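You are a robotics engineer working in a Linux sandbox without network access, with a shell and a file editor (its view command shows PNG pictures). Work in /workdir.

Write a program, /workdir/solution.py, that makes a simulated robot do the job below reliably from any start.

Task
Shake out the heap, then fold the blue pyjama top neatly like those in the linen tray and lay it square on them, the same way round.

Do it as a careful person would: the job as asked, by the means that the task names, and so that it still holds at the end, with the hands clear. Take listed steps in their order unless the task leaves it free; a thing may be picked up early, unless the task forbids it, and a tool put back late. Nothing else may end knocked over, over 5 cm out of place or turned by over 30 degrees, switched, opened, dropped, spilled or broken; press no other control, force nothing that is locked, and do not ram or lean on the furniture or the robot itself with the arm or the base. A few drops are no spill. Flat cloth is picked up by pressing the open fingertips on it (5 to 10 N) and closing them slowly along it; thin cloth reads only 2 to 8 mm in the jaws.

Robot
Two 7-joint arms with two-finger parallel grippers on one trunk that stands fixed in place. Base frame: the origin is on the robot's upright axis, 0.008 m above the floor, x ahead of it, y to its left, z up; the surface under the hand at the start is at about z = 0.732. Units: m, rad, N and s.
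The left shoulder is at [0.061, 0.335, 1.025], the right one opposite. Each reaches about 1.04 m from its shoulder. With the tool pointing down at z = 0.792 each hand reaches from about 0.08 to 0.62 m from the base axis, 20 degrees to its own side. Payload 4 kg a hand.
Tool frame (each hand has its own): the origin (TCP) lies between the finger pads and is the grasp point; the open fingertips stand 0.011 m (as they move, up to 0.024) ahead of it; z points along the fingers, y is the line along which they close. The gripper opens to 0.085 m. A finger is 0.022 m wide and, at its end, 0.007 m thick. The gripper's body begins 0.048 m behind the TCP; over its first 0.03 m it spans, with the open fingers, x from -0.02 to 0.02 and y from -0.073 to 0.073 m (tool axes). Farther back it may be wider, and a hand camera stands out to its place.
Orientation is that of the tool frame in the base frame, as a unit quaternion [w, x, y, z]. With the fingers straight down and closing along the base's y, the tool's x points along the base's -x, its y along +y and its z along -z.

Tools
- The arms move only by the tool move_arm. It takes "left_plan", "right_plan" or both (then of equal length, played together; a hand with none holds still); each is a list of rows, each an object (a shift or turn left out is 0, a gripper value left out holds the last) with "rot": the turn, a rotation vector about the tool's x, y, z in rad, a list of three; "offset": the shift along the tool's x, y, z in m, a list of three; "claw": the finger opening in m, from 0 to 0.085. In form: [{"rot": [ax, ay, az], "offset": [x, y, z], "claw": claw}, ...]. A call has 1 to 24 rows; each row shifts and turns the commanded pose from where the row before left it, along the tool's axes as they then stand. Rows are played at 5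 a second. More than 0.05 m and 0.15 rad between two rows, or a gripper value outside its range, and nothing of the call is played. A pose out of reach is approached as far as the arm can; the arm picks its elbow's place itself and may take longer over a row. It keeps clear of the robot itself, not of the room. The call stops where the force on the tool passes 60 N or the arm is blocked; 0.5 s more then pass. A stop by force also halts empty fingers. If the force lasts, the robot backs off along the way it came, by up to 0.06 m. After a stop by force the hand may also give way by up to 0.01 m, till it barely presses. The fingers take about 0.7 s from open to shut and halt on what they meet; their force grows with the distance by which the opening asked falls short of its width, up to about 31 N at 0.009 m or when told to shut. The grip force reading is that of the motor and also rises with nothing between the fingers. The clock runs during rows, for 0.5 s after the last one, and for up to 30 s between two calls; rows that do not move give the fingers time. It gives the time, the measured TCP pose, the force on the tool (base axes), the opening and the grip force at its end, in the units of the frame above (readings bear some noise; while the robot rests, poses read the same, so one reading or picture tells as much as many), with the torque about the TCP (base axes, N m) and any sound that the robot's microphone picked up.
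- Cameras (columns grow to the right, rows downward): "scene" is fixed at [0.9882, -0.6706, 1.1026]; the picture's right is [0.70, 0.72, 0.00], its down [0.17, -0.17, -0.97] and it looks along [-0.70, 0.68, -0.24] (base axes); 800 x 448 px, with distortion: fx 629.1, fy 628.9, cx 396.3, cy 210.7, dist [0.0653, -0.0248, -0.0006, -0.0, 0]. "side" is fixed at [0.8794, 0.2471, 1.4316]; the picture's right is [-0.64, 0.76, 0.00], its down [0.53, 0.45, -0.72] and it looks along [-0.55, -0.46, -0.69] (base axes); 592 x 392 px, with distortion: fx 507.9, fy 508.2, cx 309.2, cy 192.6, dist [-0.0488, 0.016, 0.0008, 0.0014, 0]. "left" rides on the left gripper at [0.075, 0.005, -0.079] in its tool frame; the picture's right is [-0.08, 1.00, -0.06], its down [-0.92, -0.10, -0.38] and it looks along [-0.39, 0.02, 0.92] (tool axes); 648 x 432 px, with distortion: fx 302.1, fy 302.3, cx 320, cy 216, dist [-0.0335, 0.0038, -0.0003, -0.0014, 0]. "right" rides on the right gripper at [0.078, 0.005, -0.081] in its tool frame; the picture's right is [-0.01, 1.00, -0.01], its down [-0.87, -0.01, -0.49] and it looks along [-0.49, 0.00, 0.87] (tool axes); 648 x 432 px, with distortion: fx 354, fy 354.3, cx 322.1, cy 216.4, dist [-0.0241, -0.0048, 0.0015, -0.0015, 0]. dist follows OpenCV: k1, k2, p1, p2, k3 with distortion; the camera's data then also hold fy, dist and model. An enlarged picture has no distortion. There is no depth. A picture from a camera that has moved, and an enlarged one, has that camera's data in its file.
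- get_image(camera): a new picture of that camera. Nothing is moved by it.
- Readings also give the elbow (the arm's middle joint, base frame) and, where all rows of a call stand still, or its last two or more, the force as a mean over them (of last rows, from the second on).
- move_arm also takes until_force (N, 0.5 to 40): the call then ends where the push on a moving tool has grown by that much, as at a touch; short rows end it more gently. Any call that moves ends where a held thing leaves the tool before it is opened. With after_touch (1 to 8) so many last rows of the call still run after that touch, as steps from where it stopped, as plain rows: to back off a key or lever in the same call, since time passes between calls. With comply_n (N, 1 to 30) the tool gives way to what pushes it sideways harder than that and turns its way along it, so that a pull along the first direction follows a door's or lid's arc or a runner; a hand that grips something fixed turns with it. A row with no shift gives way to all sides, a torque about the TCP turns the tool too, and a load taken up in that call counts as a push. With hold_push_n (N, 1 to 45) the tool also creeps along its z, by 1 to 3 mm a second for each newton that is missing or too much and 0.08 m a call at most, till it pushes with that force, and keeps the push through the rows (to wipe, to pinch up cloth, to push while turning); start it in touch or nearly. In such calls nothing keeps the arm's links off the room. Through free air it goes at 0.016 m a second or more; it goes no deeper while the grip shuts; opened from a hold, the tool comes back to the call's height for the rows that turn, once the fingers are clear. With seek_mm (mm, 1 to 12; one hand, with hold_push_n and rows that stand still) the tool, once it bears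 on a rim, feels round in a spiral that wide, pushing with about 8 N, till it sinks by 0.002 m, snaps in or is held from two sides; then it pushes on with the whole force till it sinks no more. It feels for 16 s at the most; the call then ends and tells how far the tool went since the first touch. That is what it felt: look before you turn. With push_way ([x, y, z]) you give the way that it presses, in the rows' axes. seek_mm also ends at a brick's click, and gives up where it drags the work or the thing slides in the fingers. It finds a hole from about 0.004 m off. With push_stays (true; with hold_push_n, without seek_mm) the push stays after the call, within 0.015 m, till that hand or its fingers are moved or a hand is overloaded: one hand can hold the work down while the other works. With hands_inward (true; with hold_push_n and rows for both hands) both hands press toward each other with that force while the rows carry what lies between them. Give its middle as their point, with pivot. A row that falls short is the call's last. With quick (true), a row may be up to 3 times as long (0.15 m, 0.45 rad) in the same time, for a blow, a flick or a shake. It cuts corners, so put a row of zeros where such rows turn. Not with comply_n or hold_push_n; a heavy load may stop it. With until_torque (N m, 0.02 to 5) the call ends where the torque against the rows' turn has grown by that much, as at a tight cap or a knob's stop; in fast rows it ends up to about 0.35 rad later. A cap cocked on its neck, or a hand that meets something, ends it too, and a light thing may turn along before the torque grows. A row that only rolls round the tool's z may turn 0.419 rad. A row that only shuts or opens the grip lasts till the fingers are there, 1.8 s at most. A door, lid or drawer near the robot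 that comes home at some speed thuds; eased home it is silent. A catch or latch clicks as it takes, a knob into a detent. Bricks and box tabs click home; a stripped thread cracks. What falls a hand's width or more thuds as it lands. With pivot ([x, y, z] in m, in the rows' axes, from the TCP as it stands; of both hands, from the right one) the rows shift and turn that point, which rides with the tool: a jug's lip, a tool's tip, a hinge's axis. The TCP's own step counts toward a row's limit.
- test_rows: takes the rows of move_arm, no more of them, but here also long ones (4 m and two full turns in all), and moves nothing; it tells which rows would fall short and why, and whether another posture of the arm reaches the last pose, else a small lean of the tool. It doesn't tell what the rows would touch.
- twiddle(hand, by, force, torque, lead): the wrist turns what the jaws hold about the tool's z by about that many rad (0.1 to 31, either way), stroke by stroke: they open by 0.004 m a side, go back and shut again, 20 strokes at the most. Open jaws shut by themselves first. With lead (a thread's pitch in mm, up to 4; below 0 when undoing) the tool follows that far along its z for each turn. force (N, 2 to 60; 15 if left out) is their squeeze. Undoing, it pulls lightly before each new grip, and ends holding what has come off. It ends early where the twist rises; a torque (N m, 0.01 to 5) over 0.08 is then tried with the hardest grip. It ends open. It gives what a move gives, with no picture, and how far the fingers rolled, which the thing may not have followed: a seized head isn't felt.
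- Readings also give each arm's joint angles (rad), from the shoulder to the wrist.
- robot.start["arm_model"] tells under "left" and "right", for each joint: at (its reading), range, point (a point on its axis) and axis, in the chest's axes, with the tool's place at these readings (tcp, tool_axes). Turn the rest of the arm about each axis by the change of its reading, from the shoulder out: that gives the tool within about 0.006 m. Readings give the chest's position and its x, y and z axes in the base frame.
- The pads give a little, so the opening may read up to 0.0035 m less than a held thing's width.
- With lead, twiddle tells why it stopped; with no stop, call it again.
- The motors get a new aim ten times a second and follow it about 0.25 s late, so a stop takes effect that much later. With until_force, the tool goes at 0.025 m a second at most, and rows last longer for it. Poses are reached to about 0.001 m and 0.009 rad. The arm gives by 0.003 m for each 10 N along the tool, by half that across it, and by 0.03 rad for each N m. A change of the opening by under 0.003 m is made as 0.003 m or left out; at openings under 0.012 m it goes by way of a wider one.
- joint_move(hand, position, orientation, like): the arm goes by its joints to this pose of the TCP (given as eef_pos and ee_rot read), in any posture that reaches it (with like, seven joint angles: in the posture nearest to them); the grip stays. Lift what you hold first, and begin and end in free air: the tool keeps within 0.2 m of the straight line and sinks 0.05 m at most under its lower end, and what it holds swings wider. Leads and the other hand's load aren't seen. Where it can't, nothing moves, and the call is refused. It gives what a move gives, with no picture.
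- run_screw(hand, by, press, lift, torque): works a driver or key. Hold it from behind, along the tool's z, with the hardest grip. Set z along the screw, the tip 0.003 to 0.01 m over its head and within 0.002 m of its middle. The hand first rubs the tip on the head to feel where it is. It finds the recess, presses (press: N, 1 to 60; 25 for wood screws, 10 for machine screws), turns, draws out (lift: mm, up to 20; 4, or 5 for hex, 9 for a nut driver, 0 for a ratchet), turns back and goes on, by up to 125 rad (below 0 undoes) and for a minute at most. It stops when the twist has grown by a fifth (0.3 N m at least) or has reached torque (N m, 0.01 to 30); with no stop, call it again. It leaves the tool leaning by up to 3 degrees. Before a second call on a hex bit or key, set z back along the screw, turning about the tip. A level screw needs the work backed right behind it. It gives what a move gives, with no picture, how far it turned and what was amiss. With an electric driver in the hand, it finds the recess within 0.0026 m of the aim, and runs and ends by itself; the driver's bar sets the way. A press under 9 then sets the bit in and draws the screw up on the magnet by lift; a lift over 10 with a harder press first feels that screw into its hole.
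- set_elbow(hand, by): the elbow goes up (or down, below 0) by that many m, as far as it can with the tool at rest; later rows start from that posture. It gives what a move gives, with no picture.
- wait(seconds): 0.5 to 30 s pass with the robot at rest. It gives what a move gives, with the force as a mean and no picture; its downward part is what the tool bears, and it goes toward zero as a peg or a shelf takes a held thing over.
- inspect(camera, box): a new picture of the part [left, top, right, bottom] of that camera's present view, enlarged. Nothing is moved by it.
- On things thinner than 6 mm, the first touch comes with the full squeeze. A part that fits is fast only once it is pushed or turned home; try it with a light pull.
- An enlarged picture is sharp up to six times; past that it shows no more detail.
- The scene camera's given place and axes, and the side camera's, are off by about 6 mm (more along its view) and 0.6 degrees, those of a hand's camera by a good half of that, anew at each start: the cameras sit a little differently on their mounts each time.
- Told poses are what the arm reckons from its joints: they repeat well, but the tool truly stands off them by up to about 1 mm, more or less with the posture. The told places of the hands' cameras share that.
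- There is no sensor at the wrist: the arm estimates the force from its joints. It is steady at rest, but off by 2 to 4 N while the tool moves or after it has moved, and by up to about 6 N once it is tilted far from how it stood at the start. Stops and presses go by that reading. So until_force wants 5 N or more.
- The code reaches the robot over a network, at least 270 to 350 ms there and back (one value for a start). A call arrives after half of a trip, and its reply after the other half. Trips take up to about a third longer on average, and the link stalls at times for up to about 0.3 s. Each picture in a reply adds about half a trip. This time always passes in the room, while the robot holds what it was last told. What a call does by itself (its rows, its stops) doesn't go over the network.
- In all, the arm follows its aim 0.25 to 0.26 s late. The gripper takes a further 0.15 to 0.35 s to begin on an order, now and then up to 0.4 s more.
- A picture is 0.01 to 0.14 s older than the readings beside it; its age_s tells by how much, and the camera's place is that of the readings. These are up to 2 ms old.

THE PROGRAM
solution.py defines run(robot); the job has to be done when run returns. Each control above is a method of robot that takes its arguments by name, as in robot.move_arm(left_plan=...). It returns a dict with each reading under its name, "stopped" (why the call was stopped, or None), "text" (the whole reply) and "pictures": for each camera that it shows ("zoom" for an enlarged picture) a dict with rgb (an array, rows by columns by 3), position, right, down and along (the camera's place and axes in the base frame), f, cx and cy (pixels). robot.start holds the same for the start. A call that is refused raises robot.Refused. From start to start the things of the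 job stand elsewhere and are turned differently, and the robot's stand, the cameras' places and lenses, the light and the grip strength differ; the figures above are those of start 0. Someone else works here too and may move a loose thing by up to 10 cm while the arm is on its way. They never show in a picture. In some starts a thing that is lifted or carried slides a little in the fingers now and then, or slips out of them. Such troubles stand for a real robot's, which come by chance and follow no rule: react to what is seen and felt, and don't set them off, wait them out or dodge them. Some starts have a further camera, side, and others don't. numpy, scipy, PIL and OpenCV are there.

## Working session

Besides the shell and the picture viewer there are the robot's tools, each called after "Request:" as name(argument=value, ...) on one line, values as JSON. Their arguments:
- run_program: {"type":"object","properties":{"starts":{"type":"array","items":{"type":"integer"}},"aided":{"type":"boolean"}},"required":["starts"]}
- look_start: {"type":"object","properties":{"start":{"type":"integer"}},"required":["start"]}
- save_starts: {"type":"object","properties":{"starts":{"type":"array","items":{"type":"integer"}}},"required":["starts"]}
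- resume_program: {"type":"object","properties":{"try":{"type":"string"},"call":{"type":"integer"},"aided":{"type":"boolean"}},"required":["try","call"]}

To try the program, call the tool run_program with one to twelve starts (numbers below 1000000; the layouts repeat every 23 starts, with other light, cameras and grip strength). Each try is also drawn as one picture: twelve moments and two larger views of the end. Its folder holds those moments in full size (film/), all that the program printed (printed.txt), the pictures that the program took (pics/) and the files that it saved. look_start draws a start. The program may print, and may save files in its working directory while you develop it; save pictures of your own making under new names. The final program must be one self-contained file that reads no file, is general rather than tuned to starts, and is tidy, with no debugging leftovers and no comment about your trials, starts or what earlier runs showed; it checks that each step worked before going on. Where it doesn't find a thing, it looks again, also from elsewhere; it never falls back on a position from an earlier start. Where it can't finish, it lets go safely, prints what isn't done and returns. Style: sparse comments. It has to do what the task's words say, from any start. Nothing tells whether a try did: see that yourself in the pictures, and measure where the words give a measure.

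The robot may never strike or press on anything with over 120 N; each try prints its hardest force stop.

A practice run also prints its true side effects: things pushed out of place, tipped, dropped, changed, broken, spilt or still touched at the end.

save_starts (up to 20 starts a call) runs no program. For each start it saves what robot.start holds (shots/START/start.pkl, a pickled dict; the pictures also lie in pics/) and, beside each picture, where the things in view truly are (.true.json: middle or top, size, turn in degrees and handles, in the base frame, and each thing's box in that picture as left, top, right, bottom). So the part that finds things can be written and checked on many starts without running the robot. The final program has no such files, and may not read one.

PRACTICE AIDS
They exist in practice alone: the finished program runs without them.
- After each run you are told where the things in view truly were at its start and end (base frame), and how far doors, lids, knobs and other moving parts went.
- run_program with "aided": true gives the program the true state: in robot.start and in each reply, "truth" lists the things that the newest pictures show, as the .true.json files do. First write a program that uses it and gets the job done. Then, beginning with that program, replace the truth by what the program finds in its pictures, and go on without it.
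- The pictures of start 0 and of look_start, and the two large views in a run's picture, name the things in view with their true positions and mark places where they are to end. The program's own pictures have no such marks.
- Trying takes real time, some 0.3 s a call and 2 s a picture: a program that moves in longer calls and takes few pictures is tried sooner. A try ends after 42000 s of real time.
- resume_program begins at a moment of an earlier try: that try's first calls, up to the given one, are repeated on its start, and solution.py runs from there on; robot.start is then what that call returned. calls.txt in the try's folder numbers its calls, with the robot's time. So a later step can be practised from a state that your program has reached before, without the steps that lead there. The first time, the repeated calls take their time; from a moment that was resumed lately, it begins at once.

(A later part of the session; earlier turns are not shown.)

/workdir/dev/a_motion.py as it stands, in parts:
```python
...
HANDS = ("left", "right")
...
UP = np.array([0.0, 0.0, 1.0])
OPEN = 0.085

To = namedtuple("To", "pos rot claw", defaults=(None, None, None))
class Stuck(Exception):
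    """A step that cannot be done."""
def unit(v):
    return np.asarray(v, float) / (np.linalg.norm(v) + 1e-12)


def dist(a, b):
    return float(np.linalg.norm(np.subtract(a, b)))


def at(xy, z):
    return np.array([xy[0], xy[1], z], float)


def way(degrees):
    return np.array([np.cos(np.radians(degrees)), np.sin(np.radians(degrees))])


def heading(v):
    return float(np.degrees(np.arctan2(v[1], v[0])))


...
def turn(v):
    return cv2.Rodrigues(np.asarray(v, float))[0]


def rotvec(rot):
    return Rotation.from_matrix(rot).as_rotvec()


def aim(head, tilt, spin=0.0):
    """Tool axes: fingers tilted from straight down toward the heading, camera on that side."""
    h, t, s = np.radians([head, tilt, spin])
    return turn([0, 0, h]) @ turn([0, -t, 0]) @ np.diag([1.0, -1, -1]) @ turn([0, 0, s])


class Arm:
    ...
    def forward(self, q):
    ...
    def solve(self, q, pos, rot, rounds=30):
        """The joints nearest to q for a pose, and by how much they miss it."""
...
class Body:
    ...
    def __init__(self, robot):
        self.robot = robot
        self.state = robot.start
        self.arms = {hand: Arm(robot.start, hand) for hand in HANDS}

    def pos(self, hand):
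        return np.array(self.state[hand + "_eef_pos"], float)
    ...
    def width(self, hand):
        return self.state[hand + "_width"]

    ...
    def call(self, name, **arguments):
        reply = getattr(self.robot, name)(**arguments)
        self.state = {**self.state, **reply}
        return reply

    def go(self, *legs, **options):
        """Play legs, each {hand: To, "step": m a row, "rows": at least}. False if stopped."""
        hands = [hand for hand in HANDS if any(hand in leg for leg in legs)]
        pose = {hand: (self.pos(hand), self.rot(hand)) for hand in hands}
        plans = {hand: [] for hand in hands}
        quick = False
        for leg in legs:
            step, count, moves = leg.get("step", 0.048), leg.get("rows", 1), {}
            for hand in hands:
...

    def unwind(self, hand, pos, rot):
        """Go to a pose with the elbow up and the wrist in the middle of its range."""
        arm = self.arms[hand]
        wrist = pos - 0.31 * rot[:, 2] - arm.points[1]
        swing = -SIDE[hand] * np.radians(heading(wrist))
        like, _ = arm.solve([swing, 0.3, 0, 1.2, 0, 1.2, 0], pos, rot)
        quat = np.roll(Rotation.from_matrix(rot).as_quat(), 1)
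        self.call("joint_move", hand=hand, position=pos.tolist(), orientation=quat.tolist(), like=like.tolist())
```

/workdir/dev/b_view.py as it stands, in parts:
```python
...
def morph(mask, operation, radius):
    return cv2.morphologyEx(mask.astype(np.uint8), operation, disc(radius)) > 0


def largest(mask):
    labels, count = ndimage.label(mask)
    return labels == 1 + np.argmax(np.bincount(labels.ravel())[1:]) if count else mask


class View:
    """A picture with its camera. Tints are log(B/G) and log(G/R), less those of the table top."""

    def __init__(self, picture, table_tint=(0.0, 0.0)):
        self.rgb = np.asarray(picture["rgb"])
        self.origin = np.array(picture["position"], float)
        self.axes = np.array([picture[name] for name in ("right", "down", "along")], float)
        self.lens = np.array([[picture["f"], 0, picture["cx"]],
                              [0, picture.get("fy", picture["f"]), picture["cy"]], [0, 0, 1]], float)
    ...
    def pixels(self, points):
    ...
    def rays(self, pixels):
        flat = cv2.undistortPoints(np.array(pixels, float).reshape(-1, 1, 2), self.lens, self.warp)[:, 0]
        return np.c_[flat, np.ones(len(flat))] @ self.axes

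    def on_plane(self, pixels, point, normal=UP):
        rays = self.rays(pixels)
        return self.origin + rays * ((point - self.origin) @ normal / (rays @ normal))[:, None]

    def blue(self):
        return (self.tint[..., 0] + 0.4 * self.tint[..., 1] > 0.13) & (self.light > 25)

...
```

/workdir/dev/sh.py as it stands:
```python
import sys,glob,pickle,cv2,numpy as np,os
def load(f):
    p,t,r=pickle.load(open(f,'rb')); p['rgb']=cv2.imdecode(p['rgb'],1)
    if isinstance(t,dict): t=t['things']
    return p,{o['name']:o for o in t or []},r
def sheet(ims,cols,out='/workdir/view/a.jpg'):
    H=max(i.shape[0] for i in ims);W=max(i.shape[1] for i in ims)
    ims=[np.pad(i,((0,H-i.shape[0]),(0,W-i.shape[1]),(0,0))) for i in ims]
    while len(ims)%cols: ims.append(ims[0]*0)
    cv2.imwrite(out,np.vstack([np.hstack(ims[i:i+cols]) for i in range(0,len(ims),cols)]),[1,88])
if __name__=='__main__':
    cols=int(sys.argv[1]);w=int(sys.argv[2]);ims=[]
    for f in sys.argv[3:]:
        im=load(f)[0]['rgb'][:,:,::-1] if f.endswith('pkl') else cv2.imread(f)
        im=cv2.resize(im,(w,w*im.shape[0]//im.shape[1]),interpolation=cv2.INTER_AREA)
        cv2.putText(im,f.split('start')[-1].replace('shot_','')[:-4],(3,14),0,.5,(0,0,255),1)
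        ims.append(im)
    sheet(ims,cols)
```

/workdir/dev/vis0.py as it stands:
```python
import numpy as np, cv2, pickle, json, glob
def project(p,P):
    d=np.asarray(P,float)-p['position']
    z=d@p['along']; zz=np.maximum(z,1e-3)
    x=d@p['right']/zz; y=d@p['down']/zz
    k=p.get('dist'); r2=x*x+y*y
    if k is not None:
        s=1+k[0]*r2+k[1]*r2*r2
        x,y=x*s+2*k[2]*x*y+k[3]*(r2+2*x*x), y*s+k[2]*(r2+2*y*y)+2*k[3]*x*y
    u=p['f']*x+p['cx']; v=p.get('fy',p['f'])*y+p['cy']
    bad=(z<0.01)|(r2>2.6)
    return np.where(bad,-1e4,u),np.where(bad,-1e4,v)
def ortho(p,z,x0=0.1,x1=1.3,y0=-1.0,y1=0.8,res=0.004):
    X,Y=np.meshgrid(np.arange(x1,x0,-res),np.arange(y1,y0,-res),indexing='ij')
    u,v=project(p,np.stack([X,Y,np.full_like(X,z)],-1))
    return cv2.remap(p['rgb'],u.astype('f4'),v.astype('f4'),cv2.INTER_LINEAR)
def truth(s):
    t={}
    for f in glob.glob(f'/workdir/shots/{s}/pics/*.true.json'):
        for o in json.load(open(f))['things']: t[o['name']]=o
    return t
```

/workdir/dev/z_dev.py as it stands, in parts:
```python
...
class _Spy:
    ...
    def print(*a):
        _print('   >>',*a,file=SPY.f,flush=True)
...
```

View /workdir/view/a.jpg

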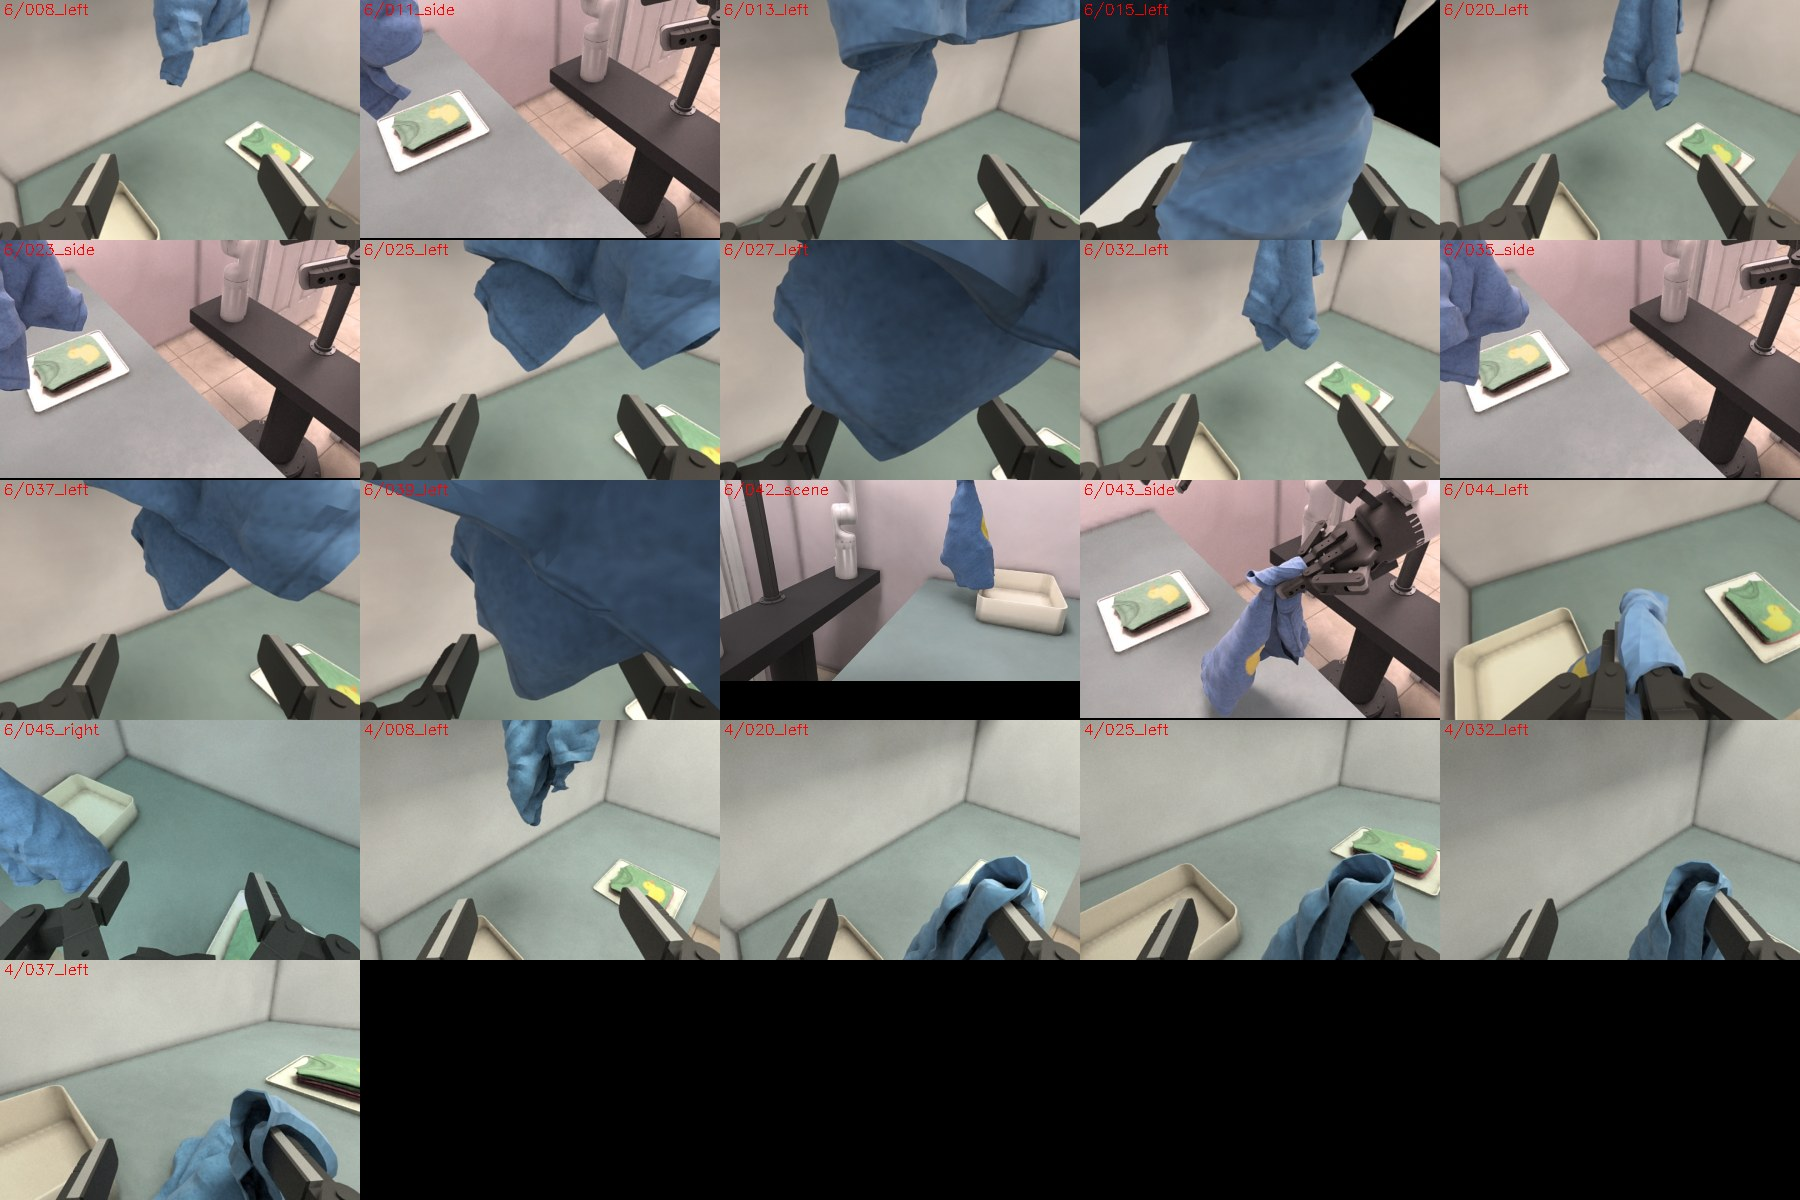

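```bash
cd /workdir; grep "^#" runs/004_start6/log.txt | cut -c1-60 | sed -n '7,17p'; for s in 0 1 2 3 4 5 7 8 9 13; do grep -E "^#(4|5|15|16) " runs/004_start$s/log.txt | awk '{printf "%s ", $3; for(i=4;i<=NF;i++) if($i ~ /^w[0-9]/) printf "%s ", $i}'; echo; done; grep -h '!!' runs/004*/log.txt | sed 's/[0-9.]\+/N/g' | sort | uniq -c | sort -rn | head -20; cd dev; python3 sh.py 3 600 ../runs/004_start13/film.png ../runs/004_start9/film.png ../runs/004_start2/film.png
```

```text
#7 [332s] t=32.0 move_arm right_plan=8 quick=True | R [ 0.75
#8 [342s] t=None get_image camera=left
#9 [354s] t=None get_image camera=left
#10 [367s] t=None get_image camera=left
#11 [381s] t=None get_image camera=side
#12 [454s] t=37.4 move_arm left_plan=3 quick=True | L [0.72 
#13 [464s] t=None get_image camera=left
#14 [503s] t=39.5 move_arm left_plan=3 | L [ 0.806 -0.02   1
#15 [515s] t=None get_image camera=left
#16 [711s] t=46.7 move_arm left_plan=1 | L [ 0.807 -0.021  1
#17 [851s] t=51.0 move_arm left_plan=5 right_plan=5 quick=Tr
t=None t=21.5 w7.9 t=None t=40.7 w3.3 
t=None t=23.5 w8.8 t=None t=42.4 w5.6 
t=None t=23.5 w6.7 t=None t=45.3 w4.1 
t=None t=25.8 w6.4 t=None t=45.3 w4.4 
t=None t=26.4 w7.5 t=None t=44.2 w2.5 
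t=None t=23.6 w8.9 t=None t=43.4 w2.9 
t=None t=26.6 w4.0 t=None t=44.9 w3.7 
t=None t=22.9 w8.4 t=None t=38.9 w2.3 
t=None t=21.9 w6.2 t=None t=39.1 w3.1 
t=None t=24.4 w4.3 t=None t=40.4 w3.1 
      9       !! the left upper arm leant on something, up to N N
      8       !! stopped in row N (left hand): the force on the tool passed its limit at N N (the readings are from after the stop); the commanded pose is now the measured one
      6       !! stopped in row N (left hand): the arm was blocked (upper arm on something outside); the commanded pose is now the measured one
      6       !! left hand out of reach, approached as far as the arm can: row N (row N: joint N, N at its end (N is at the shoulder); short by N m and N rad)
      6       !! hardest press of base, trunk or arm so far: N N
      1       !! stopped in row N (left hand): the arm was blocked; the commanded pose is now the measured one
      1       !! stopped in row N (left hand): the arm was blocked (hand on something outside); the commanded pose is now the measured one
```

View /workdir/view/a.jpg

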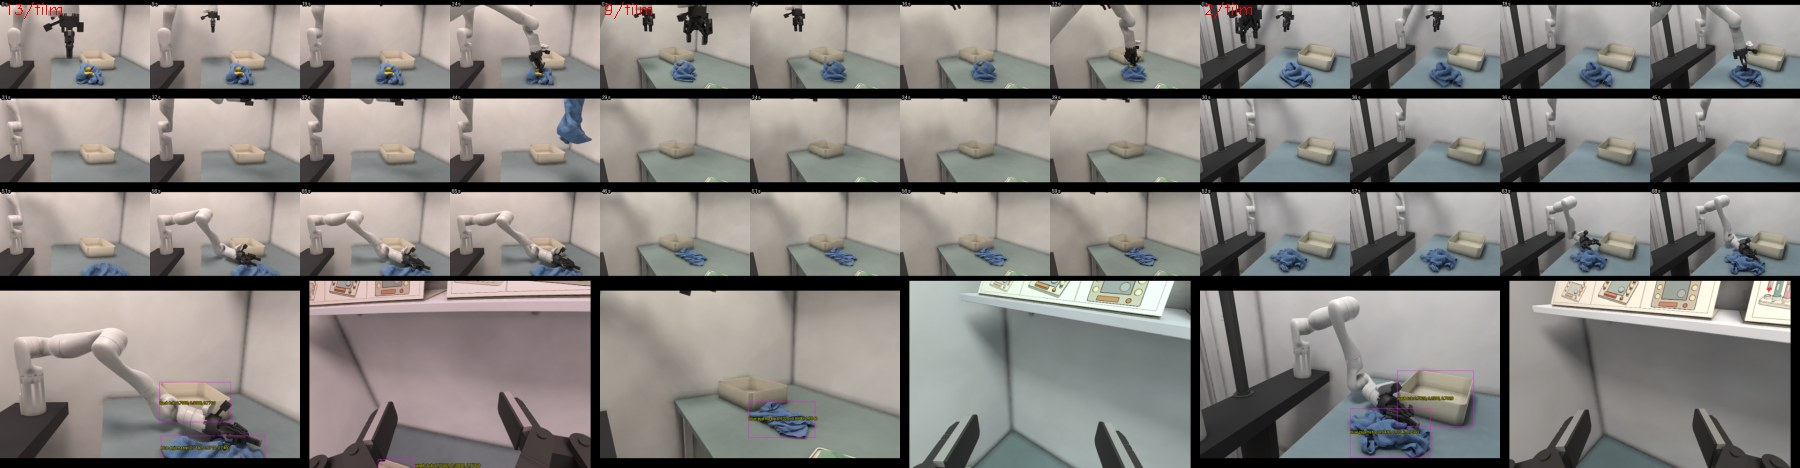

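```bash
cd /workdir/dev; cat > t4.py <<'E'
from sh import *
np.set_printoptions(precision=3,suppress=True,linewidth=200)
M=np.zeros((5,5))
for f in glob.glob('../runs/004*/shot*'):
    p,t,r=load(f)
    o=t.get('blue pyjama top')
    if o:
        C=np.array(o['own_corners']+[o['neck']]); M=np.maximum(M,np.linalg.norm(C[:,None]-C,axis=2))
print(M); print(r)
exec(open('a_motion.py').read()+open('b_view.py').read())
ims=[]
for s in [0,2,6]:
    p,t,r=load(f'../runs/004_start{s}/shot_004_right.pkl')
    v=View(p);o=t['folded green pyjama top'];c=np.array(o['centre']);a=way(o['yaw']+90);b=way(o['yaw']+180)
    U,V=np.meshgrid(np.arange(.15,-.15,-.0005),np.arange(.15,-.15,-.0005),indexing='ij')
    P=np.dstack([c[0]+U*a[0]+V*b[0],c[1]+U*a[1]+V*b[1],U*0+o['foot_top_z'][1]-.003])
    im=cv2.remap(p['rgb'],v.pixels(P).astype('f4'),None,cv2.INTER_CUBIC)[:,:,::-1].copy()
    cv2.rectangle(im,(300-189,300-229),(300+189,300+229),(0,0,255),1); ims.append(im)
sheet(ims,3)
E
python3 t4.py
```

```text
[[0.    0.301 0.488 0.333 0.453]
 [0.301 0.    0.347 0.448 0.394]
 [0.488 0.347 0.    0.421 0.252]
 [0.333 0.448 0.421 0.    0.236]
 [0.453 0.394 0.252 0.236 0.   ]]
{'stopped': None, 'taken': ''}Traceback (most recent call last):
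  File "/workdir/dev/t4.py", line 14, in <module>
    v=View(p);o=t['folded green pyjama top'];c=np.array(o['centre']);a=way(o['yaw']+90);b=way(o['yaw']+180)
                ~^^^^^^^^^^^^^^^^^^^^^^^^^^^
KeyError: 'folded green pyjama top'
```

View /workdir/view/a.jpg

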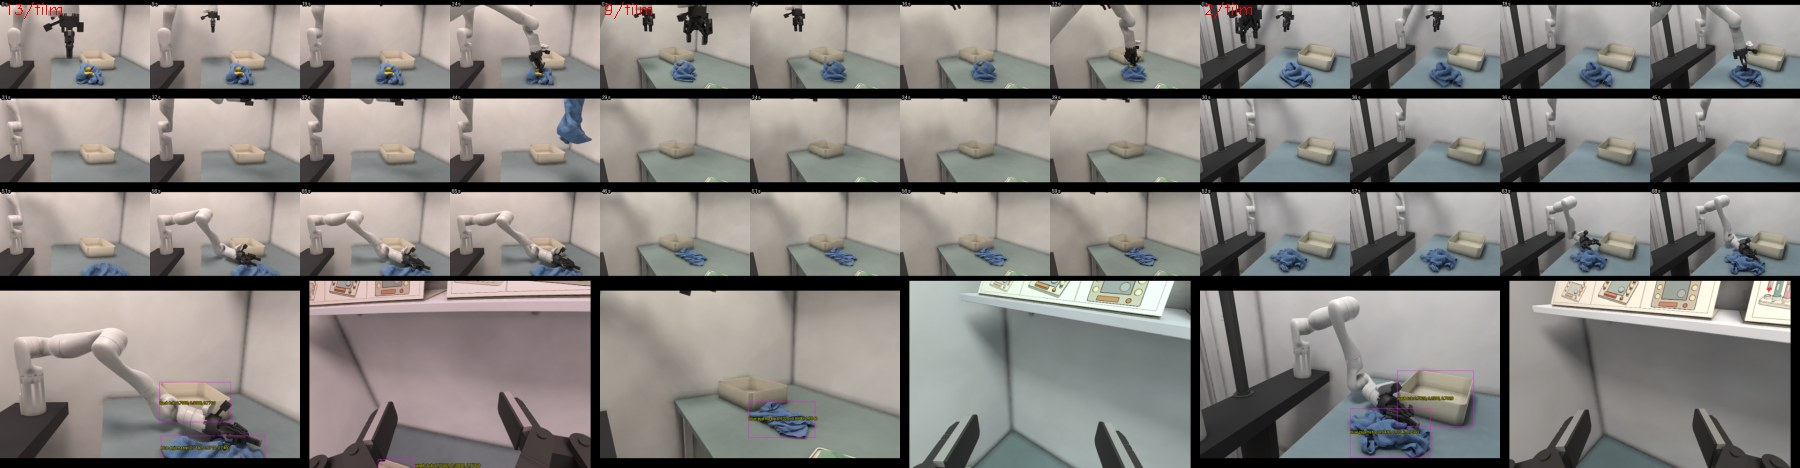

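```bash
cd /workdir/dev; cat > t4.py <<'E'
from sh import *
import vis0
np.set_printoptions(precision=3,suppress=True,linewidth=200)
exec(open('a_motion.py').read()+open('b_view.py').read())
ims=[]
for s in [0,2,6,8,9,13]:
    t=vis0.truth(s)
    for f in sorted(glob.glob(f'../runs/004_start{s}/shot*_left.pkl'))[:2]+[f'../runs/004_start{s}/shot_004_right.pkl']:
        p,_,r=load(f); v=View(p)
        z=t['linen tray']['foot_top_z'][0]
        def T(P):
            u=v.pixels(np.array(P)).astype(int)
            if not(5<u[0]<643 and 5<u[1]<427): return None
            return np.r_[np.median(v.tint[u[1]-3:u[1]+4,u[0]-3:u[0]+4].reshape(-1,2),0),v.light[u[1],u[0]]/1000]
        tb=T([.95,-.15,z]) if T([.95,-.15,z]) is not None else T([.85,-.15,z])
        o=t['folded green pyjama top'];c=np.array(o['centre']);a=way(o['yaw']+90);b=way(o['yaw']+180)
        out=[T(c+at(a*.04+b*.05,.01)),T(c+at(-a*.06,.01)),T(c+at(b*.11,-.03)),T(np.array(t['wash tub']['centre'])) if 'wash tub' in t else None,T([.8,.62,z])]
        print(s,f[-12:-4],tb,*[None if x is None else x-np.r_[tb[:2],0] for x in out])
    U,V=np.meshgrid(np.arange(.15,-.15,-.0005),np.arange(.15,-.15,-.0005),indexing='ij')
    P=np.dstack([c[0]+U*a[0]+V*b[0],c[1]+U*a[1]+V*b[1],U*0+o['foot_top_z'][1]-.003])
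    im=cv2.remap(p['rgb'],v.pixels(P).astype('f4'),None,cv2.INTER_CUBIC)[:,:,::-1].copy()
    cv2.rectangle(im,(300-189,300-229),(300+189,300+229),(0,0,255),1); ims.append(im)
sheet(ims[:2],2)
E
python3 t4.py
```

```text
0 003_left [-0.083  0.071  0.139] [-0.165  0.088  0.158] [-0.614 -0.111  0.212] [-0.033 -0.136  0.163] None [-0.005 -0.144  0.171]
0 008_left [-0.081  0.074  0.122] [-0.023 -0.147  0.049] [-0.486 -0.146  0.17 ] [-0.036 -0.122  0.043] None None
0 04_right [0.021 0.057 0.148] [-0.166  0.091  0.157] [-0.664 -0.127  0.23 ] [-0.051 -0.136  0.173] None None
2 003_left [-0.072  0.188  0.159] None None [-0.058 -0.146  0.218] [-0.118 -0.157  0.2  ] [-0.032 -0.128  0.186]
2 008_left [-0.072  0.197  0.149] [-0.188  0.077  0.167] [-0.703 -0.241  0.229] [-0.035 -0.14   0.06 ] [-0.117 -0.167  0.2  ] None
2 04_right [0.049 0.125 0.144] [-0.232  0.132  0.136] [-0.987 -0.262  0.208] [-0.076 -0.169  0.182] [-0.143 -0.182  0.178] None
6 003_left [-0.086  0.091  0.169] None None [-0.021 -0.101  0.254] [-0.051 -0.128  0.247] [ 0.019 -0.162  0.199]
6 008_left [-0.087  0.092  0.152] [-0.155  0.119  0.193] [-0.524 -0.082  0.246] [-0.004 -0.096  0.252] None None
6 04_right [-0.047  0.213  0.174] [-0.159  0.139  0.2  ] [-0.455 -0.065  0.244] [-0.016 -0.12   0.254] [-0.048 -0.119  0.245] None
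8 003_left [0.024 0.03  0.145] [-0.232  0.128  0.171] [-0.567 -0.132  0.244] [-0.106 -0.118  0.19 ] [-0.09  -0.101  0.247] [-0.051 -0.098  0.184]
8 008_left [0.026 0.032 0.136] [-0.2    0.082  0.175] [-0.616 -0.15   0.249] [-0.083 -0.11   0.055] [-0.109 -0.121  0.237] None
8 04_right [-0.064 -0.015  0.13 ] [-0.251  0.134  0.155] [-0.597 -0.129  0.233] [-0.082 -0.131  0.187] [-0.081 -0.118  0.233] None
9 003_left [-0.057 -0.006  0.16 ] [-0.17   0.162  0.184] None [-0.028 -0.032  0.253] None [ 0.011 -0.115  0.204]
9 008_left [-0.057 -0.005  0.136] [-0.174  0.158  0.168] [-1.039 -0.126  0.254] [-0.036 -0.122  0.25 ] None None
9 04_right [-0.011  0.171  0.166] [-0.183  0.197  0.186] [-1.273 -0.18   0.252] [-0.047 -0.12   0.252] None None
13 003_left [0.007 0.076 0.182] [-0.204  0.153  0.193] [-0.884 -0.089  0.254] [-0.107 -0.107  0.246] [-0.136 -0.128  0.254] [-0.061 -0.104  0.16 ]
13 008_left [0.005 0.075 0.153] [-0.201  0.152  0.181] [-0.051 -0.114  0.216] [-0.105 -0.107  0.227] None None
13 04_right [ 0.027 -0.036  0.142] [-0.209  0.153  0.147] [-0.801 -0.169  0.235] [-0.079 -0.111  0.221] None None
```

View /workdir/view/a.jpg

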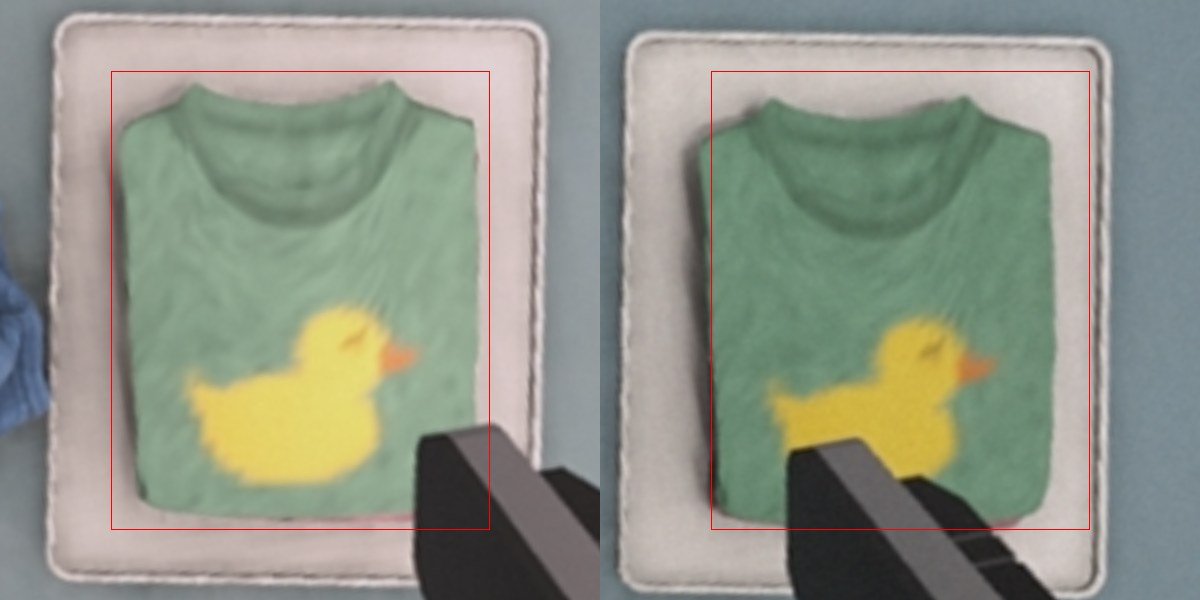

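```bash
cd /workdir/dev; python3 - <<'E'
s=open('a_motion.py').read()
a=s.index('    def go(self'); b=s.index('    def unwind')
s=s[:a]+'''    def rows(self, legs):
        """Cut legs, each {hand: To, "step": m a row, "rows": at least}, into poses a row apart."""
        pose = {hand: To(self.pos(hand), self.rot(hand)) for hand in HANDS}
        path = [pose]
        for leg in legs:
            step, count, moves = leg.get("step", 0.048), leg.get("rows", 1), {}
            for hand in HANDS:
                to, now = leg.get(hand, To()), path[-1][hand]
                shift = np.zeros(3) if to.pos is None else to.pos - now.pos
                twist = np.zeros(3) if to.rot is None else rotvec(now.rot.T @ to.rot)
                size = max(np.linalg.norm(shift) / step, np.linalg.norm(twist) / max(3 * step, 0.1))
                count = max(count, int(np.ceil(size)))
                moves[hand] = now, shift, twist, to.claw
            for part in np.arange(1, count + 1) / count:
                path.append({hand: To(now.pos + part * shift, now.rot @ turn(part * twist), claw)
                             for hand, (now, shift, twist, claw) in moves.items()})
        return path

    def strain(self, *legs):
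        """How near legs come to joint ends, the wall or the other arm: 0 is easy, 1 is too near."""
        q = {hand: self.joints(hand) for hand in HANDS}
        worst = 0.0
        for pose in self.rows(legs)[1:]:
            spines = []
            for hand, arm in self.arms.items():
                pos, rot, _ = pose[hand]
                q[hand], miss = arm.solve(q[hand], pos, rot, 8)
                joints = arm.forward(q[hand])[2]
                spine = np.vstack([np.linspace(joints[3], joints[5], 6),
                                   np.linspace(joints[5], pos - 0.07 * rot[:, 2], 6),
                                   pos + rot @ [0.06, 0, -0.1]])
                spines.append(spine)
                spare = np.minimum(q[hand] - arm.low, arm.high - q[hand]).min()
                worst = max(worst, (miss - 0.001) / 0.003, 0.9 - spare / 0.2,
                            (0.12 - self.wall_gap(spine).min()) / 0.05)
            worst = max(worst, (0.17 - spatial.distance.cdist(*spines).min()) / 0.06)
            if worst >= 1:
                break
        return worst

    def go(self, *legs, **options):
        """Play legs; False if the arms were stopped."""
        if self.strain(*legs) >= 1:
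            raise Stuck("the arms have no room for a move")
        hands = [hand for hand in HANDS if any(hand in leg for leg in legs)]
        path = self.rows(legs)
        plans = {hand: [] for hand in hands}
        for before, after in zip(path, path[1:]):
            for hand in hands:
                a, b = before[hand], after[hand]
                row = {"offset": (a.rot.T @ (b.pos - a.pos)).tolist(), "rot": rotvec(a.rot.T @ b.rot).round(7).tolist()}
                plans[hand].append(row if b.claw is None else {**row, "claw": float(b.claw)})
        if any(leg.get("step", 0) > 0.048 for leg in legs):
            options["quick"] = True
        for first in range(0, len(path) - 1, 24):
            part = {hand + "_plan": plans[hand][first:first + 24] for hand in hands}
            if self.call("move_arm", **part, **options)["stopped"]:
                return False
        return True

'''+s[b:]
s=s.replace('''        self.arms = {hand: Arm(robot.start, hand) for hand in HANDS}
''','''        self.arms = {hand: Arm(robot.start, hand) for hand in HANDS}
        self.wall_gap = lambda points: np.ones(len(points))
''')
open('a_motion.py','w').write(s)
s=open('b_view.py').read()
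s=s[:s.index('    def blue')]
s=s.replace('''class View:''','''CELL = 0.002
GRID = np.stack(np.meshgrid(np.arange(1.32, 0.26, -CELL), np.arange(0.68, -0.8, -CELL), indexing="ij"), -1)


def cells(points):
    """Column and row of base-frame points in the top-down grid."""
    return ((GRID[0, 0] - np.asarray(points)[..., :2]) / CELL)[..., ::-1]


def sample(layer, points):
    return ndimage.map_coordinates(layer, np.moveaxis(cells(points), -1, 0)[::-1], order=1, mode="nearest")


def filled(*polygons):
    mask = np.zeros(GRID.shape[:2], np.uint8)
    for polygon in polygons:
        cv2.fillPoly(mask, [np.round(cells(polygon) * 8).astype(np.int32)], 1, shift=3)
    return mask > 0


def depth_in(mask):
    """Distance to the mask's outline, below 0 outside."""
    inner, outer = (cv2.distanceTransform(m.astype(np.uint8), cv2.DIST_L2, 5) for m in (mask, ~mask))
    return np.where(mask, inner - 0.5, 0.5 - outer) * CELL


def outline(mask):
    ring = max(cv2.findContours(mask.astype(np.uint8), cv2.RETR_EXTERNAL, cv2.CHAIN_APPROX_NONE)[0], key=len)
    return GRID[ring[:, 0, 1], ring[:, 0, 0]]


class Frame:
    """A place and heading on the table; its axes point ahead and to the left."""

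    def __init__(self, origin, head):
        self.origin, self.head = np.array(origin[:2], float), head
        self.axes = np.array([way(head), way(head + 90)])

    def out(self, points):
        return self.origin + np.asarray(points, float) @ self.axes

    def into(self, points):
        return (np.asarray(points, float)[..., :2] - self.origin) @ self.axes.T


def box_round(points, head):
    """Middle frame and size of the box round points at a heading."""
    frame = Frame(points.mean(axis=0), head)
    low, high = np.percentile(frame.into(points), [0.1, 99.9], axis=0)
    return Frame(frame.out((low + high) / 2), head), high - low


class View:''')
s+='''    def from_above(self, layer, z):
        """A layer of the picture on the top-down grid, as if all lay at height z."""
        where = self.pixels(np.dstack([GRID, np.full(GRID.shape[:2], z)])).astype(np.float32)
        flat = cv2.remap(layer.astype(np.float32), where, None, cv2.INTER_LINEAR)
        return flat > 0.5 if layer.dtype == bool else flat

    def table(self):
        return (np.hypot(self.tint[..., 0], self.tint[..., 1]) < 0.045) & (self.light > 45) & (self.light < 251)

    def blue(self):
        return (self.tint[..., 0] + 0.4 * self.tint[..., 1] > 0.13) & (self.light > 25)

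    def yellow(self):
        return (self.tint[..., 0] + self.tint[..., 1] < -0.42) & (self.tint[..., 0] < -0.32) & (self.light > 70)
'''
open('b_view.py','w').write(s)
E
cat > c_room.py <<'E'


def meet(origins, rays):
    """The point nearest to several lines of sight."""
    across = [np.eye(3) - np.outer(unit(ray), unit(ray)) for ray in rays]
    return np.linalg.solve(sum(across), sum(a @ o for a, o in zip(across, origins)))


def middle(mask):
    return np.argwhere(mask).mean(axis=0)[::-1]


Pile = namedtuple("Pile", "frame size top")


class Room(Body):
    """The table with its walls, the pile and the tub."""

    def __init__(self, robot):
        super().__init__(robot)
        self.z = TABLE_Z
        self.tints = {}
        self.mounts = {}
        for hand in HANDS:
            view = View(self.picture(hand))
            along = view.axes[2] @ self.rot(hand)
            self.mounts[hand] = ((view.origin - self.pos(hand)) @ self.rot(hand),
                                 np.degrees(np.arctan2(-along[0], along[2])))
        self.corner = self.depth = self.pile = self.tub_way = None

    def picture(self, hand):
        return self.robot.get_image(camera=hand)["pictures"][hand]

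    def view(self, hand):
        picture = self.picture(hand)
        if hand not in self.tints:
            raw = View(picture)
            ahead = (np.abs(GRID - [0.8, -0.1]) < [0.33, 0.45]).all(axis=2) & (raw.from_above(raw.light, self.z) > 70)
            tints = raw.from_above(raw.tint, self.z)[ahead][::40]
            alike = spatial.distance.cdist(tints, tints) < 0.02
            self.tints[hand] = tints[alike[alike.sum(axis=1).argmax()]].mean(axis=0)
        return View(picture, self.tints[hand])

    def eye(self, hand, place, lean=0.0, head=0.0):
        """The pose that puts a hand's camera at a place, looking down and a little ahead."""
        offset, pitch = self.mounts[hand]
        rot = aim(head, pitch + lean)
        return To(np.asarray(place, float) - rot @ offset, rot, OPEN)

    def survey(self):
        for hand, y in (("right", -0.25), ("left", 0.2)):
            self.unwind(hand, *self.eye(hand, [0.56, y, 1.45], 12)[:2])
        views = {hand: self.view(hand) for hand in HANDS}
        self.find_table(views)
        self.feel_table(views)
        self.find_table(views)
        return views

    def find_table(self, views):
        """The frame at the table's near corner by the side wall, and the table's depth."""
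        top = np.any([view.from_above(view.table(), self.z) for view in views.values()], axis=0)
        points = GRID[largest(morph(top, cv2.MORPH_OPEN, 4))][::7]
        head = min(np.arange(-20, 20, 0.25), key=lambda h: np.ptp(np.percentile(points @ way(h), [1, 99])))
        frame, size = box_round(points, head)
        self.corner, self.depth = Frame(frame.out(size * [-0.5, 0.5]), head), size[0]
        self.wall_gap = lambda places: -self.corner.into(places)[:, 1]

    def feel_table(self, views):
        """Touch a bare spot with shut fingertips for the table's height."""
        for _ in range(3):
            view = views["left"]
            room = depth_in(view.from_above(view.table(), self.z))
            spot = GRID.reshape(-1, 2)[np.argmax(np.minimum(room, 0.06) - 0.1 * np.linalg.norm(GRID - [0.52, 0.2], axis=2))]
            self.go({"left": To(at(spot, self.z + 0.16), aim(0, 0), 0.0), "step": 0.1},
                    {"left": To(at(spot, self.z + TIP + 0.04))})
            touched = not self.go({"left": To(at(spot, self.z + TIP - 0.03)), "step": 0.003}, until_force=7)
            level = self.pos("left")[2] - TIP
            self.go({"left": To(at(spot, self.z + 0.16))}, {"left": self.eye("left", [0.56, 0.2, 1.4], 12), "step": 0.1})
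            views["left"] = self.view("left")
            if touched and abs(level - self.z) < 0.028:
                self.z = level
                return
        raise Stuck("the table top was not felt")

    def pile_print(self, view):
        """Masks of the print on the pile and of the garment that bears it, or None."""
        labels, count = ndimage.label(morph(view.yellow(), cv2.MORPH_OPEN, 1))
        sizes = np.bincount(labels.ravel())
        for label in sorted(range(1, count + 1), key=lambda n: -sizes[n])[:6]:
            mark = ndimage.binary_fill_holes(labels == label)
            ring = morph(mark, cv2.MORPH_DILATE, 7) & ~morph(mark, cv2.MORPH_DILATE, 3)
            tint = np.median(view.tint[ring], axis=0)
            place = self.corner.into(view.on_plane(middle(mark), UP * self.z)[0])
            if sizes[label] < 150 or view.blue()[ring].mean() > 0.3 or place[0] < 0 or np.linalg.norm(tint) < 0.1:
                continue
            along, across = view.tint @ unit(tint), view.tint @ unit([-tint[1], tint[0]])
            cloth = (along > 0.55 * np.linalg.norm(tint)) & (np.abs(across) < 0.4 * along) & (view.light > 60)
            cloth = ndimage.binary_fill_holes(cloth | morph(mark, cv2.MORPH_DILATE, 3))
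            return mark, largest(morph(cloth, cv2.MORPH_OPEN, 2))
        return None

    def find_pile(self, views):
        """Look at the pile from two places; its frame heads toward the collar."""
        guess = None if self.pile is None else self.pile.frame.origin
        for view in views:
            found = self.pile_print(view)
            if found:
                guess = view.on_plane(middle(found[1]), UP * (self.z + 0.04))[0, :2]
        search = [[0.55, -0.45], [0.75, -0.3], [0.55, -0.7], [0.55, -0.1]]
        for _ in range(5):
            if guess is None and search:
                self.go({"right": self.eye("right", at(search.pop(0), 1.32), 8), "step": 0.1})
                view = self.view("right")
                found = self.pile_print(view)
                guess = view.on_plane(middle(found[1]), UP * (self.z + 0.04))[0, :2] if found else None
            if guess is None:
                continue
            sights = []
            for aside in (-0.1, 0.1):
                self.go({"right": self.eye("right", at(guess + [-0.085, aside], self.z + 0.45)), "step": 0.1})
                view = self.view("right")
                sights.append((view, self.pile_print(view)))
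            guess = None
            if not all(found for _, found in sights):
                continue
            mark = meet([v.origin for v, _ in sights], [v.rays(middle(found[0]))[0] for v, found in sights])
            tops = [view.from_above(found[1], mark[2] - 0.005) for view, found in sights]
            top = tops[0] & tops[1]
            if top.sum() < 0.8 * (tops[0] | tops[1]).sum():
                guess = sights[1][0].on_plane(middle(sights[1][1][1]), UP * (self.z + 0.04))[0, :2]
                continue
            points, inside = GRID[top], depth_in(top)
            centre, ring = points.mean(axis=0), outline(top)

            def lopsided(head):
                frame = Frame(centre, head)
                return np.abs(sample(inside, frame.out(frame.into(ring) * [1, -1]))).mean()

            head = min(heading(centre - mark[:2]) + np.arange(-30, 30, 0.5), key=lopsided)
            self.pile = Pile(*box_round(points, head), mark[2])
            return
        raise Stuck("the folded tops were not found")

    def tub_outline(self, view):
        """Pixels round the largest pale thing on the table that is not the tray, or None."""
        place = self.corner.into(GRID)
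        pale = (view.tint[..., 1] < -0.05) & (view.light > 80) | (view.light > 251)
        mask = view.from_above(pale, self.z) & (place[..., 1] < -0.012)
        mask &= (place[..., 0] > 0.02) & (place[..., 0] < self.depth - 0.015)
        mask &= (np.abs(self.pile.frame.into(GRID)) > self.pile.size / 2 + 0.06).any(axis=2)
        mask = largest(morph(morph(mask, cv2.MORPH_CLOSE, 3), cv2.MORPH_OPEN, 10))
        if mask.sum() * CELL ** 2 < 0.03:
            return None
        ring = outline(mask)
        return view.pixels(np.c_[ring, np.full(len(ring), self.z)])

    def find_tub(self, view):
        """Frame and size of the tub's rim, seen from right above it, or None."""
        for _ in range(3):
            pixels = self.tub_outline(view)
            if pixels is None:
                return None
            rim = view.on_plane(pixels, UP * (self.z + TUB_HEIGHT))[:, :2]
            head = min(self.corner.head + np.arange(-45, 45, 0.5), key=lambda h: box_round(rim, h)[1].prod())
            frame, size = box_round(rim, head)
            above = self.corner.into(frame.origin) + [-0.075, 0]
            above = self.corner.out([above[0], min(above[1], -0.15)])
            if dist(above, view.origin[:2]) < 0.04:
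                break
            self.go({"left": self.eye("left", at(above, self.z + 0.55), 4), "step": 0.1})
            view = self.view("left")
        return frame, size

    def slide_tub(self, start, end):
        """Take the tub by its side wall and slide it from one grip pose to another."""
        self.go({"left": To(start.pos + 0.08 * UP, start.rot, 0.045), "step": 0.1})
        if not self.go({"left": start, "step": 0.01}, until_force=8):
            self.go({"left": To(start.pos + 0.08 * UP)})
            return False
        self.go({"left": To(claw=0.012)}, {"left": To(claw=0.0)})
        held = self.width("left") > 0.0008
        if held:
            held = self.go({"left": To(end.pos + 0.002 * UP, end.rot), "step": 0.015}, until_force=20)
        self.go({"left": To(claw=0.04)}, {"left": To(self.pos("left") + 0.08 * UP - at(self.corner.axes[0], 0) * 0.015)})
        return held

    def clear_tub(self, view):
        """Slide the tub to the back of the table, to make room for spreading the top."""
        found = self.find_tub(view)
        if found is None:
            return
        frame, size = found
        print("tub", frame.origin, frame.head, size)
        grip = [0.075 - size[0] / 2, 0.004 - size[1] / 2]
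        z = self.z + TUB_HEIGHT - 0.015
        start = To(at(frame.out(grip), z), aim(frame.head, 45))
        aside = min(self.corner.into(frame.origin)[1], -size[1] / 2 - 0.045)
        for back in np.arange(self.depth - size[0] / 2 - 0.025, self.corner.into(frame.origin)[0], -0.01):
            parked = Frame(self.corner.out([back, aside]), self.corner.head)
            end = To(at(parked.out(grip), z), aim(parked.head, 45))
            if self.strain({"left": start}, {"left": end}, {"left": To(end.pos + [0.01, 0, 0.08])}) < 0.7:
                print("park", parked.origin)
                if self.slide_tub(start, end):
                    self.tub_way = end, start
                return
E
sed -i 's/^OPEN = 0.085/OPEN = 0.085\nTIP = 0.024\nTABLE_Z = 0.738\nTUB_HEIGHT = 0.09/' a_motion.py
cat > e4.py <<'E'

def run(robot):
    b=Room(robot)
    views=b.survey()
    print('table',b.z,b.corner.origin,b.corner.head,b.depth)
    b.find_pile(views.values())
    o=robot.things['folded green pyjama top']
    print('pile',b.pile.frame.origin-o['centre'][:2],b.pile.frame.head-o['yaw']-90,b.pile.size,round(b.pile.top-o['foot_top_z'][1],4),'z err',round(b.z-robot.things['linen tray']['foot_top_z'][0],4))
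    o=robot.things['wash tub']; print('tub true',o['centre'],o['yaw']+90)
    b.clear_tub(views['left'])
    b.go({'left':b.eye('left',[.47,.24,1.38]),'right':b.eye('right',[.47,-.02,1.38]),'step':.1})
    b.view('left');b.view('right')
    o=robot.things['wash tub']; print('tub parked',o['centre'],o['yaw']+90)
    b.go({'right':b.eye('right',[.5,-.25,1.38]),'step':.1})
    b.slide_tub(*b.tub_way)
    b.go({'left':b.eye('left',[.6,.24,1.38]),'step':.1});b.view('left')
    o=robot.things['wash tub']; print('tub back',o['centre'],o['yaw']+90)
E
cat a_motion.py b_view.py c_room.py e4.py z_dev.py > ../solution.py
```

```text
(no output)
```

Request:
run_program(starts=[0,5,9,13], aided=true)

```text
start 0: the program ran to its end; ended at 90 s after 32 calls; force stops 0; side effects: none; picture: runs/005_start0/film.png
truly, at the start (base frame, m): blue pyjama top middle [0.64, -0.132, 0.763], its own corners (two of the hem, then the upper outer ends) [[0.722, -0.093, 0.733], [0.621, -0.112, 0.733], [0.549, -0.107, 0.733], [0.67, -0.189, 0.733]], the middle of its top edge [0.547, -0.151, 0.738], 19% lying open; folded green pyjama top middle [0.614, -0.355, 0.768], turned -100.0 degrees; folded pink pyjama top middle [0.611, -0.369, 0.747], turned -102.0 degrees; linen tray middle [0.612, -0.36, 0.737], turned -101.0 degrees
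truly, at the end (base frame, m): blue pyjama top middle [0.64, -0.132, 0.763], its own corners (two of the hem, then the upper outer ends) [[0.722, -0.093, 0.733], [0.621, -0.112, 0.733], [0.549, -0.107, 0.733], [0.67, -0.189, 0.733]], the middle of its top edge [0.547, -0.151, 0.738], 19% lying open
real 87

start 5: the program ran to its end; ended at 91 s after 32 calls; force stops 0; side effects: none; picture: runs/005_start5/film.png
truly, at the start (base frame, m): blue pyjama top middle [0.625, -0.078, 0.774], its own corners (two of the hem, then the upper outer ends) [[0.719, -0.053, 0.751], [0.628, -0.063, 0.751], [0.476, -0.03, 0.75], [0.7, -0.138, 0.75]], the middle of its top edge [0.53, -0.063, 0.755], 25% lying open; folded green pyjama top middle [0.676, -0.424, 0.785], turned -65.0 degrees; folded pink pyjama top middle [0.679, -0.433, 0.764], turned -68.0 degrees; linen tray middle [0.677, -0.429, 0.755], turned -67.0 degrees; wash tub middle [0.771, 0.28, 0.794], turned -72.0 degrees
truly, at the end (base frame, m): blue pyjama top middle [0.625, -0.078, 0.774], its own corners (two of the hem, then the upper outer ends) [[0.719, -0.053, 0.751], [0.628, -0.063, 0.751], [0.476, -0.03, 0.75], [0.7, -0.138, 0.75]], the middle of its top edge [0.53, -0.063, 0.755], 25% lying open
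real 83

start 9: the program ran to its end; ended at 88 s after 32 calls; force stops 0; side effects: none; picture: runs/005_start9/film.png
truly, at the start (base frame, m): blue pyjama top middle [0.631, -0.132, 0.771], its own corners (two of the hem, then the upper outer ends) [[0.7, -0.181, 0.74], [0.673, -0.129, 0.739], [0.619, -0.02, 0.739], [0.614, -0.217, 0.739]], the middle of its top edge [0.621, -0.182, 0.74], 22% lying open; folded green pyjama top middle [0.584, -0.491, 0.774], turned -68.0 degrees; folded pink pyjama top middle [0.585, -0.503, 0.753], turned -71.0 degrees; linen tray middle [0.584, -0.496, 0.743], turned -69.0 degrees
truly, at the end (base frame, m): blue pyjama top middle [0.631, -0.132, 0.771], its own corners (two of the hem, then the upper outer ends) [[0.7, -0.181, 0.74], [0.673, -0.129, 0.739], [0.619, -0.02, 0.739], [0.614, -0.217, 0.739]], the middle of its top edge [0.621, -0.182, 0.74], 22% lying open
real 80

start 13: the program ran to its end; ended at 92 s after 32 calls; force stops 0; side effects: none; picture: runs/005_start13/film.png
truly, at the start (base frame, m): blue pyjama top middle [0.652, 0.081, 0.765], its own corners (two of the hem, then the upper outer ends) [[0.706, 0.095, 0.745], [0.689, 0.119, 0.732], [0.573, 0.104, 0.732], [0.718, 0.125, 0.732]], the middle of its top edge [0.675, 0.059, 0.735], 16% lying open; folded green pyjama top middle [0.705, -0.36, 0.767], turned -105.0 degrees; folded pink pyjama top middle [0.7, -0.364, 0.746], turned -107.0 degrees; linen tray middle [0.703, -0.364, 0.736], turned -106.0 degrees; wash tub middle [0.766, 0.39, 0.776], turned -84.0 degrees
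truly, at the end (base frame, m): blue pyjama top middle [0.652, 0.081, 0.765], its own corners (two of the hem, then the upper outer ends) [[0.706, 0.095, 0.745], [0.689, 0.119, 0.732], [0.573, 0.104, 0.732], [0.718, 0.125, 0.732]], the middle of its top edge [0.675, 0.059, 0.735], 16% lying open
real 88
```

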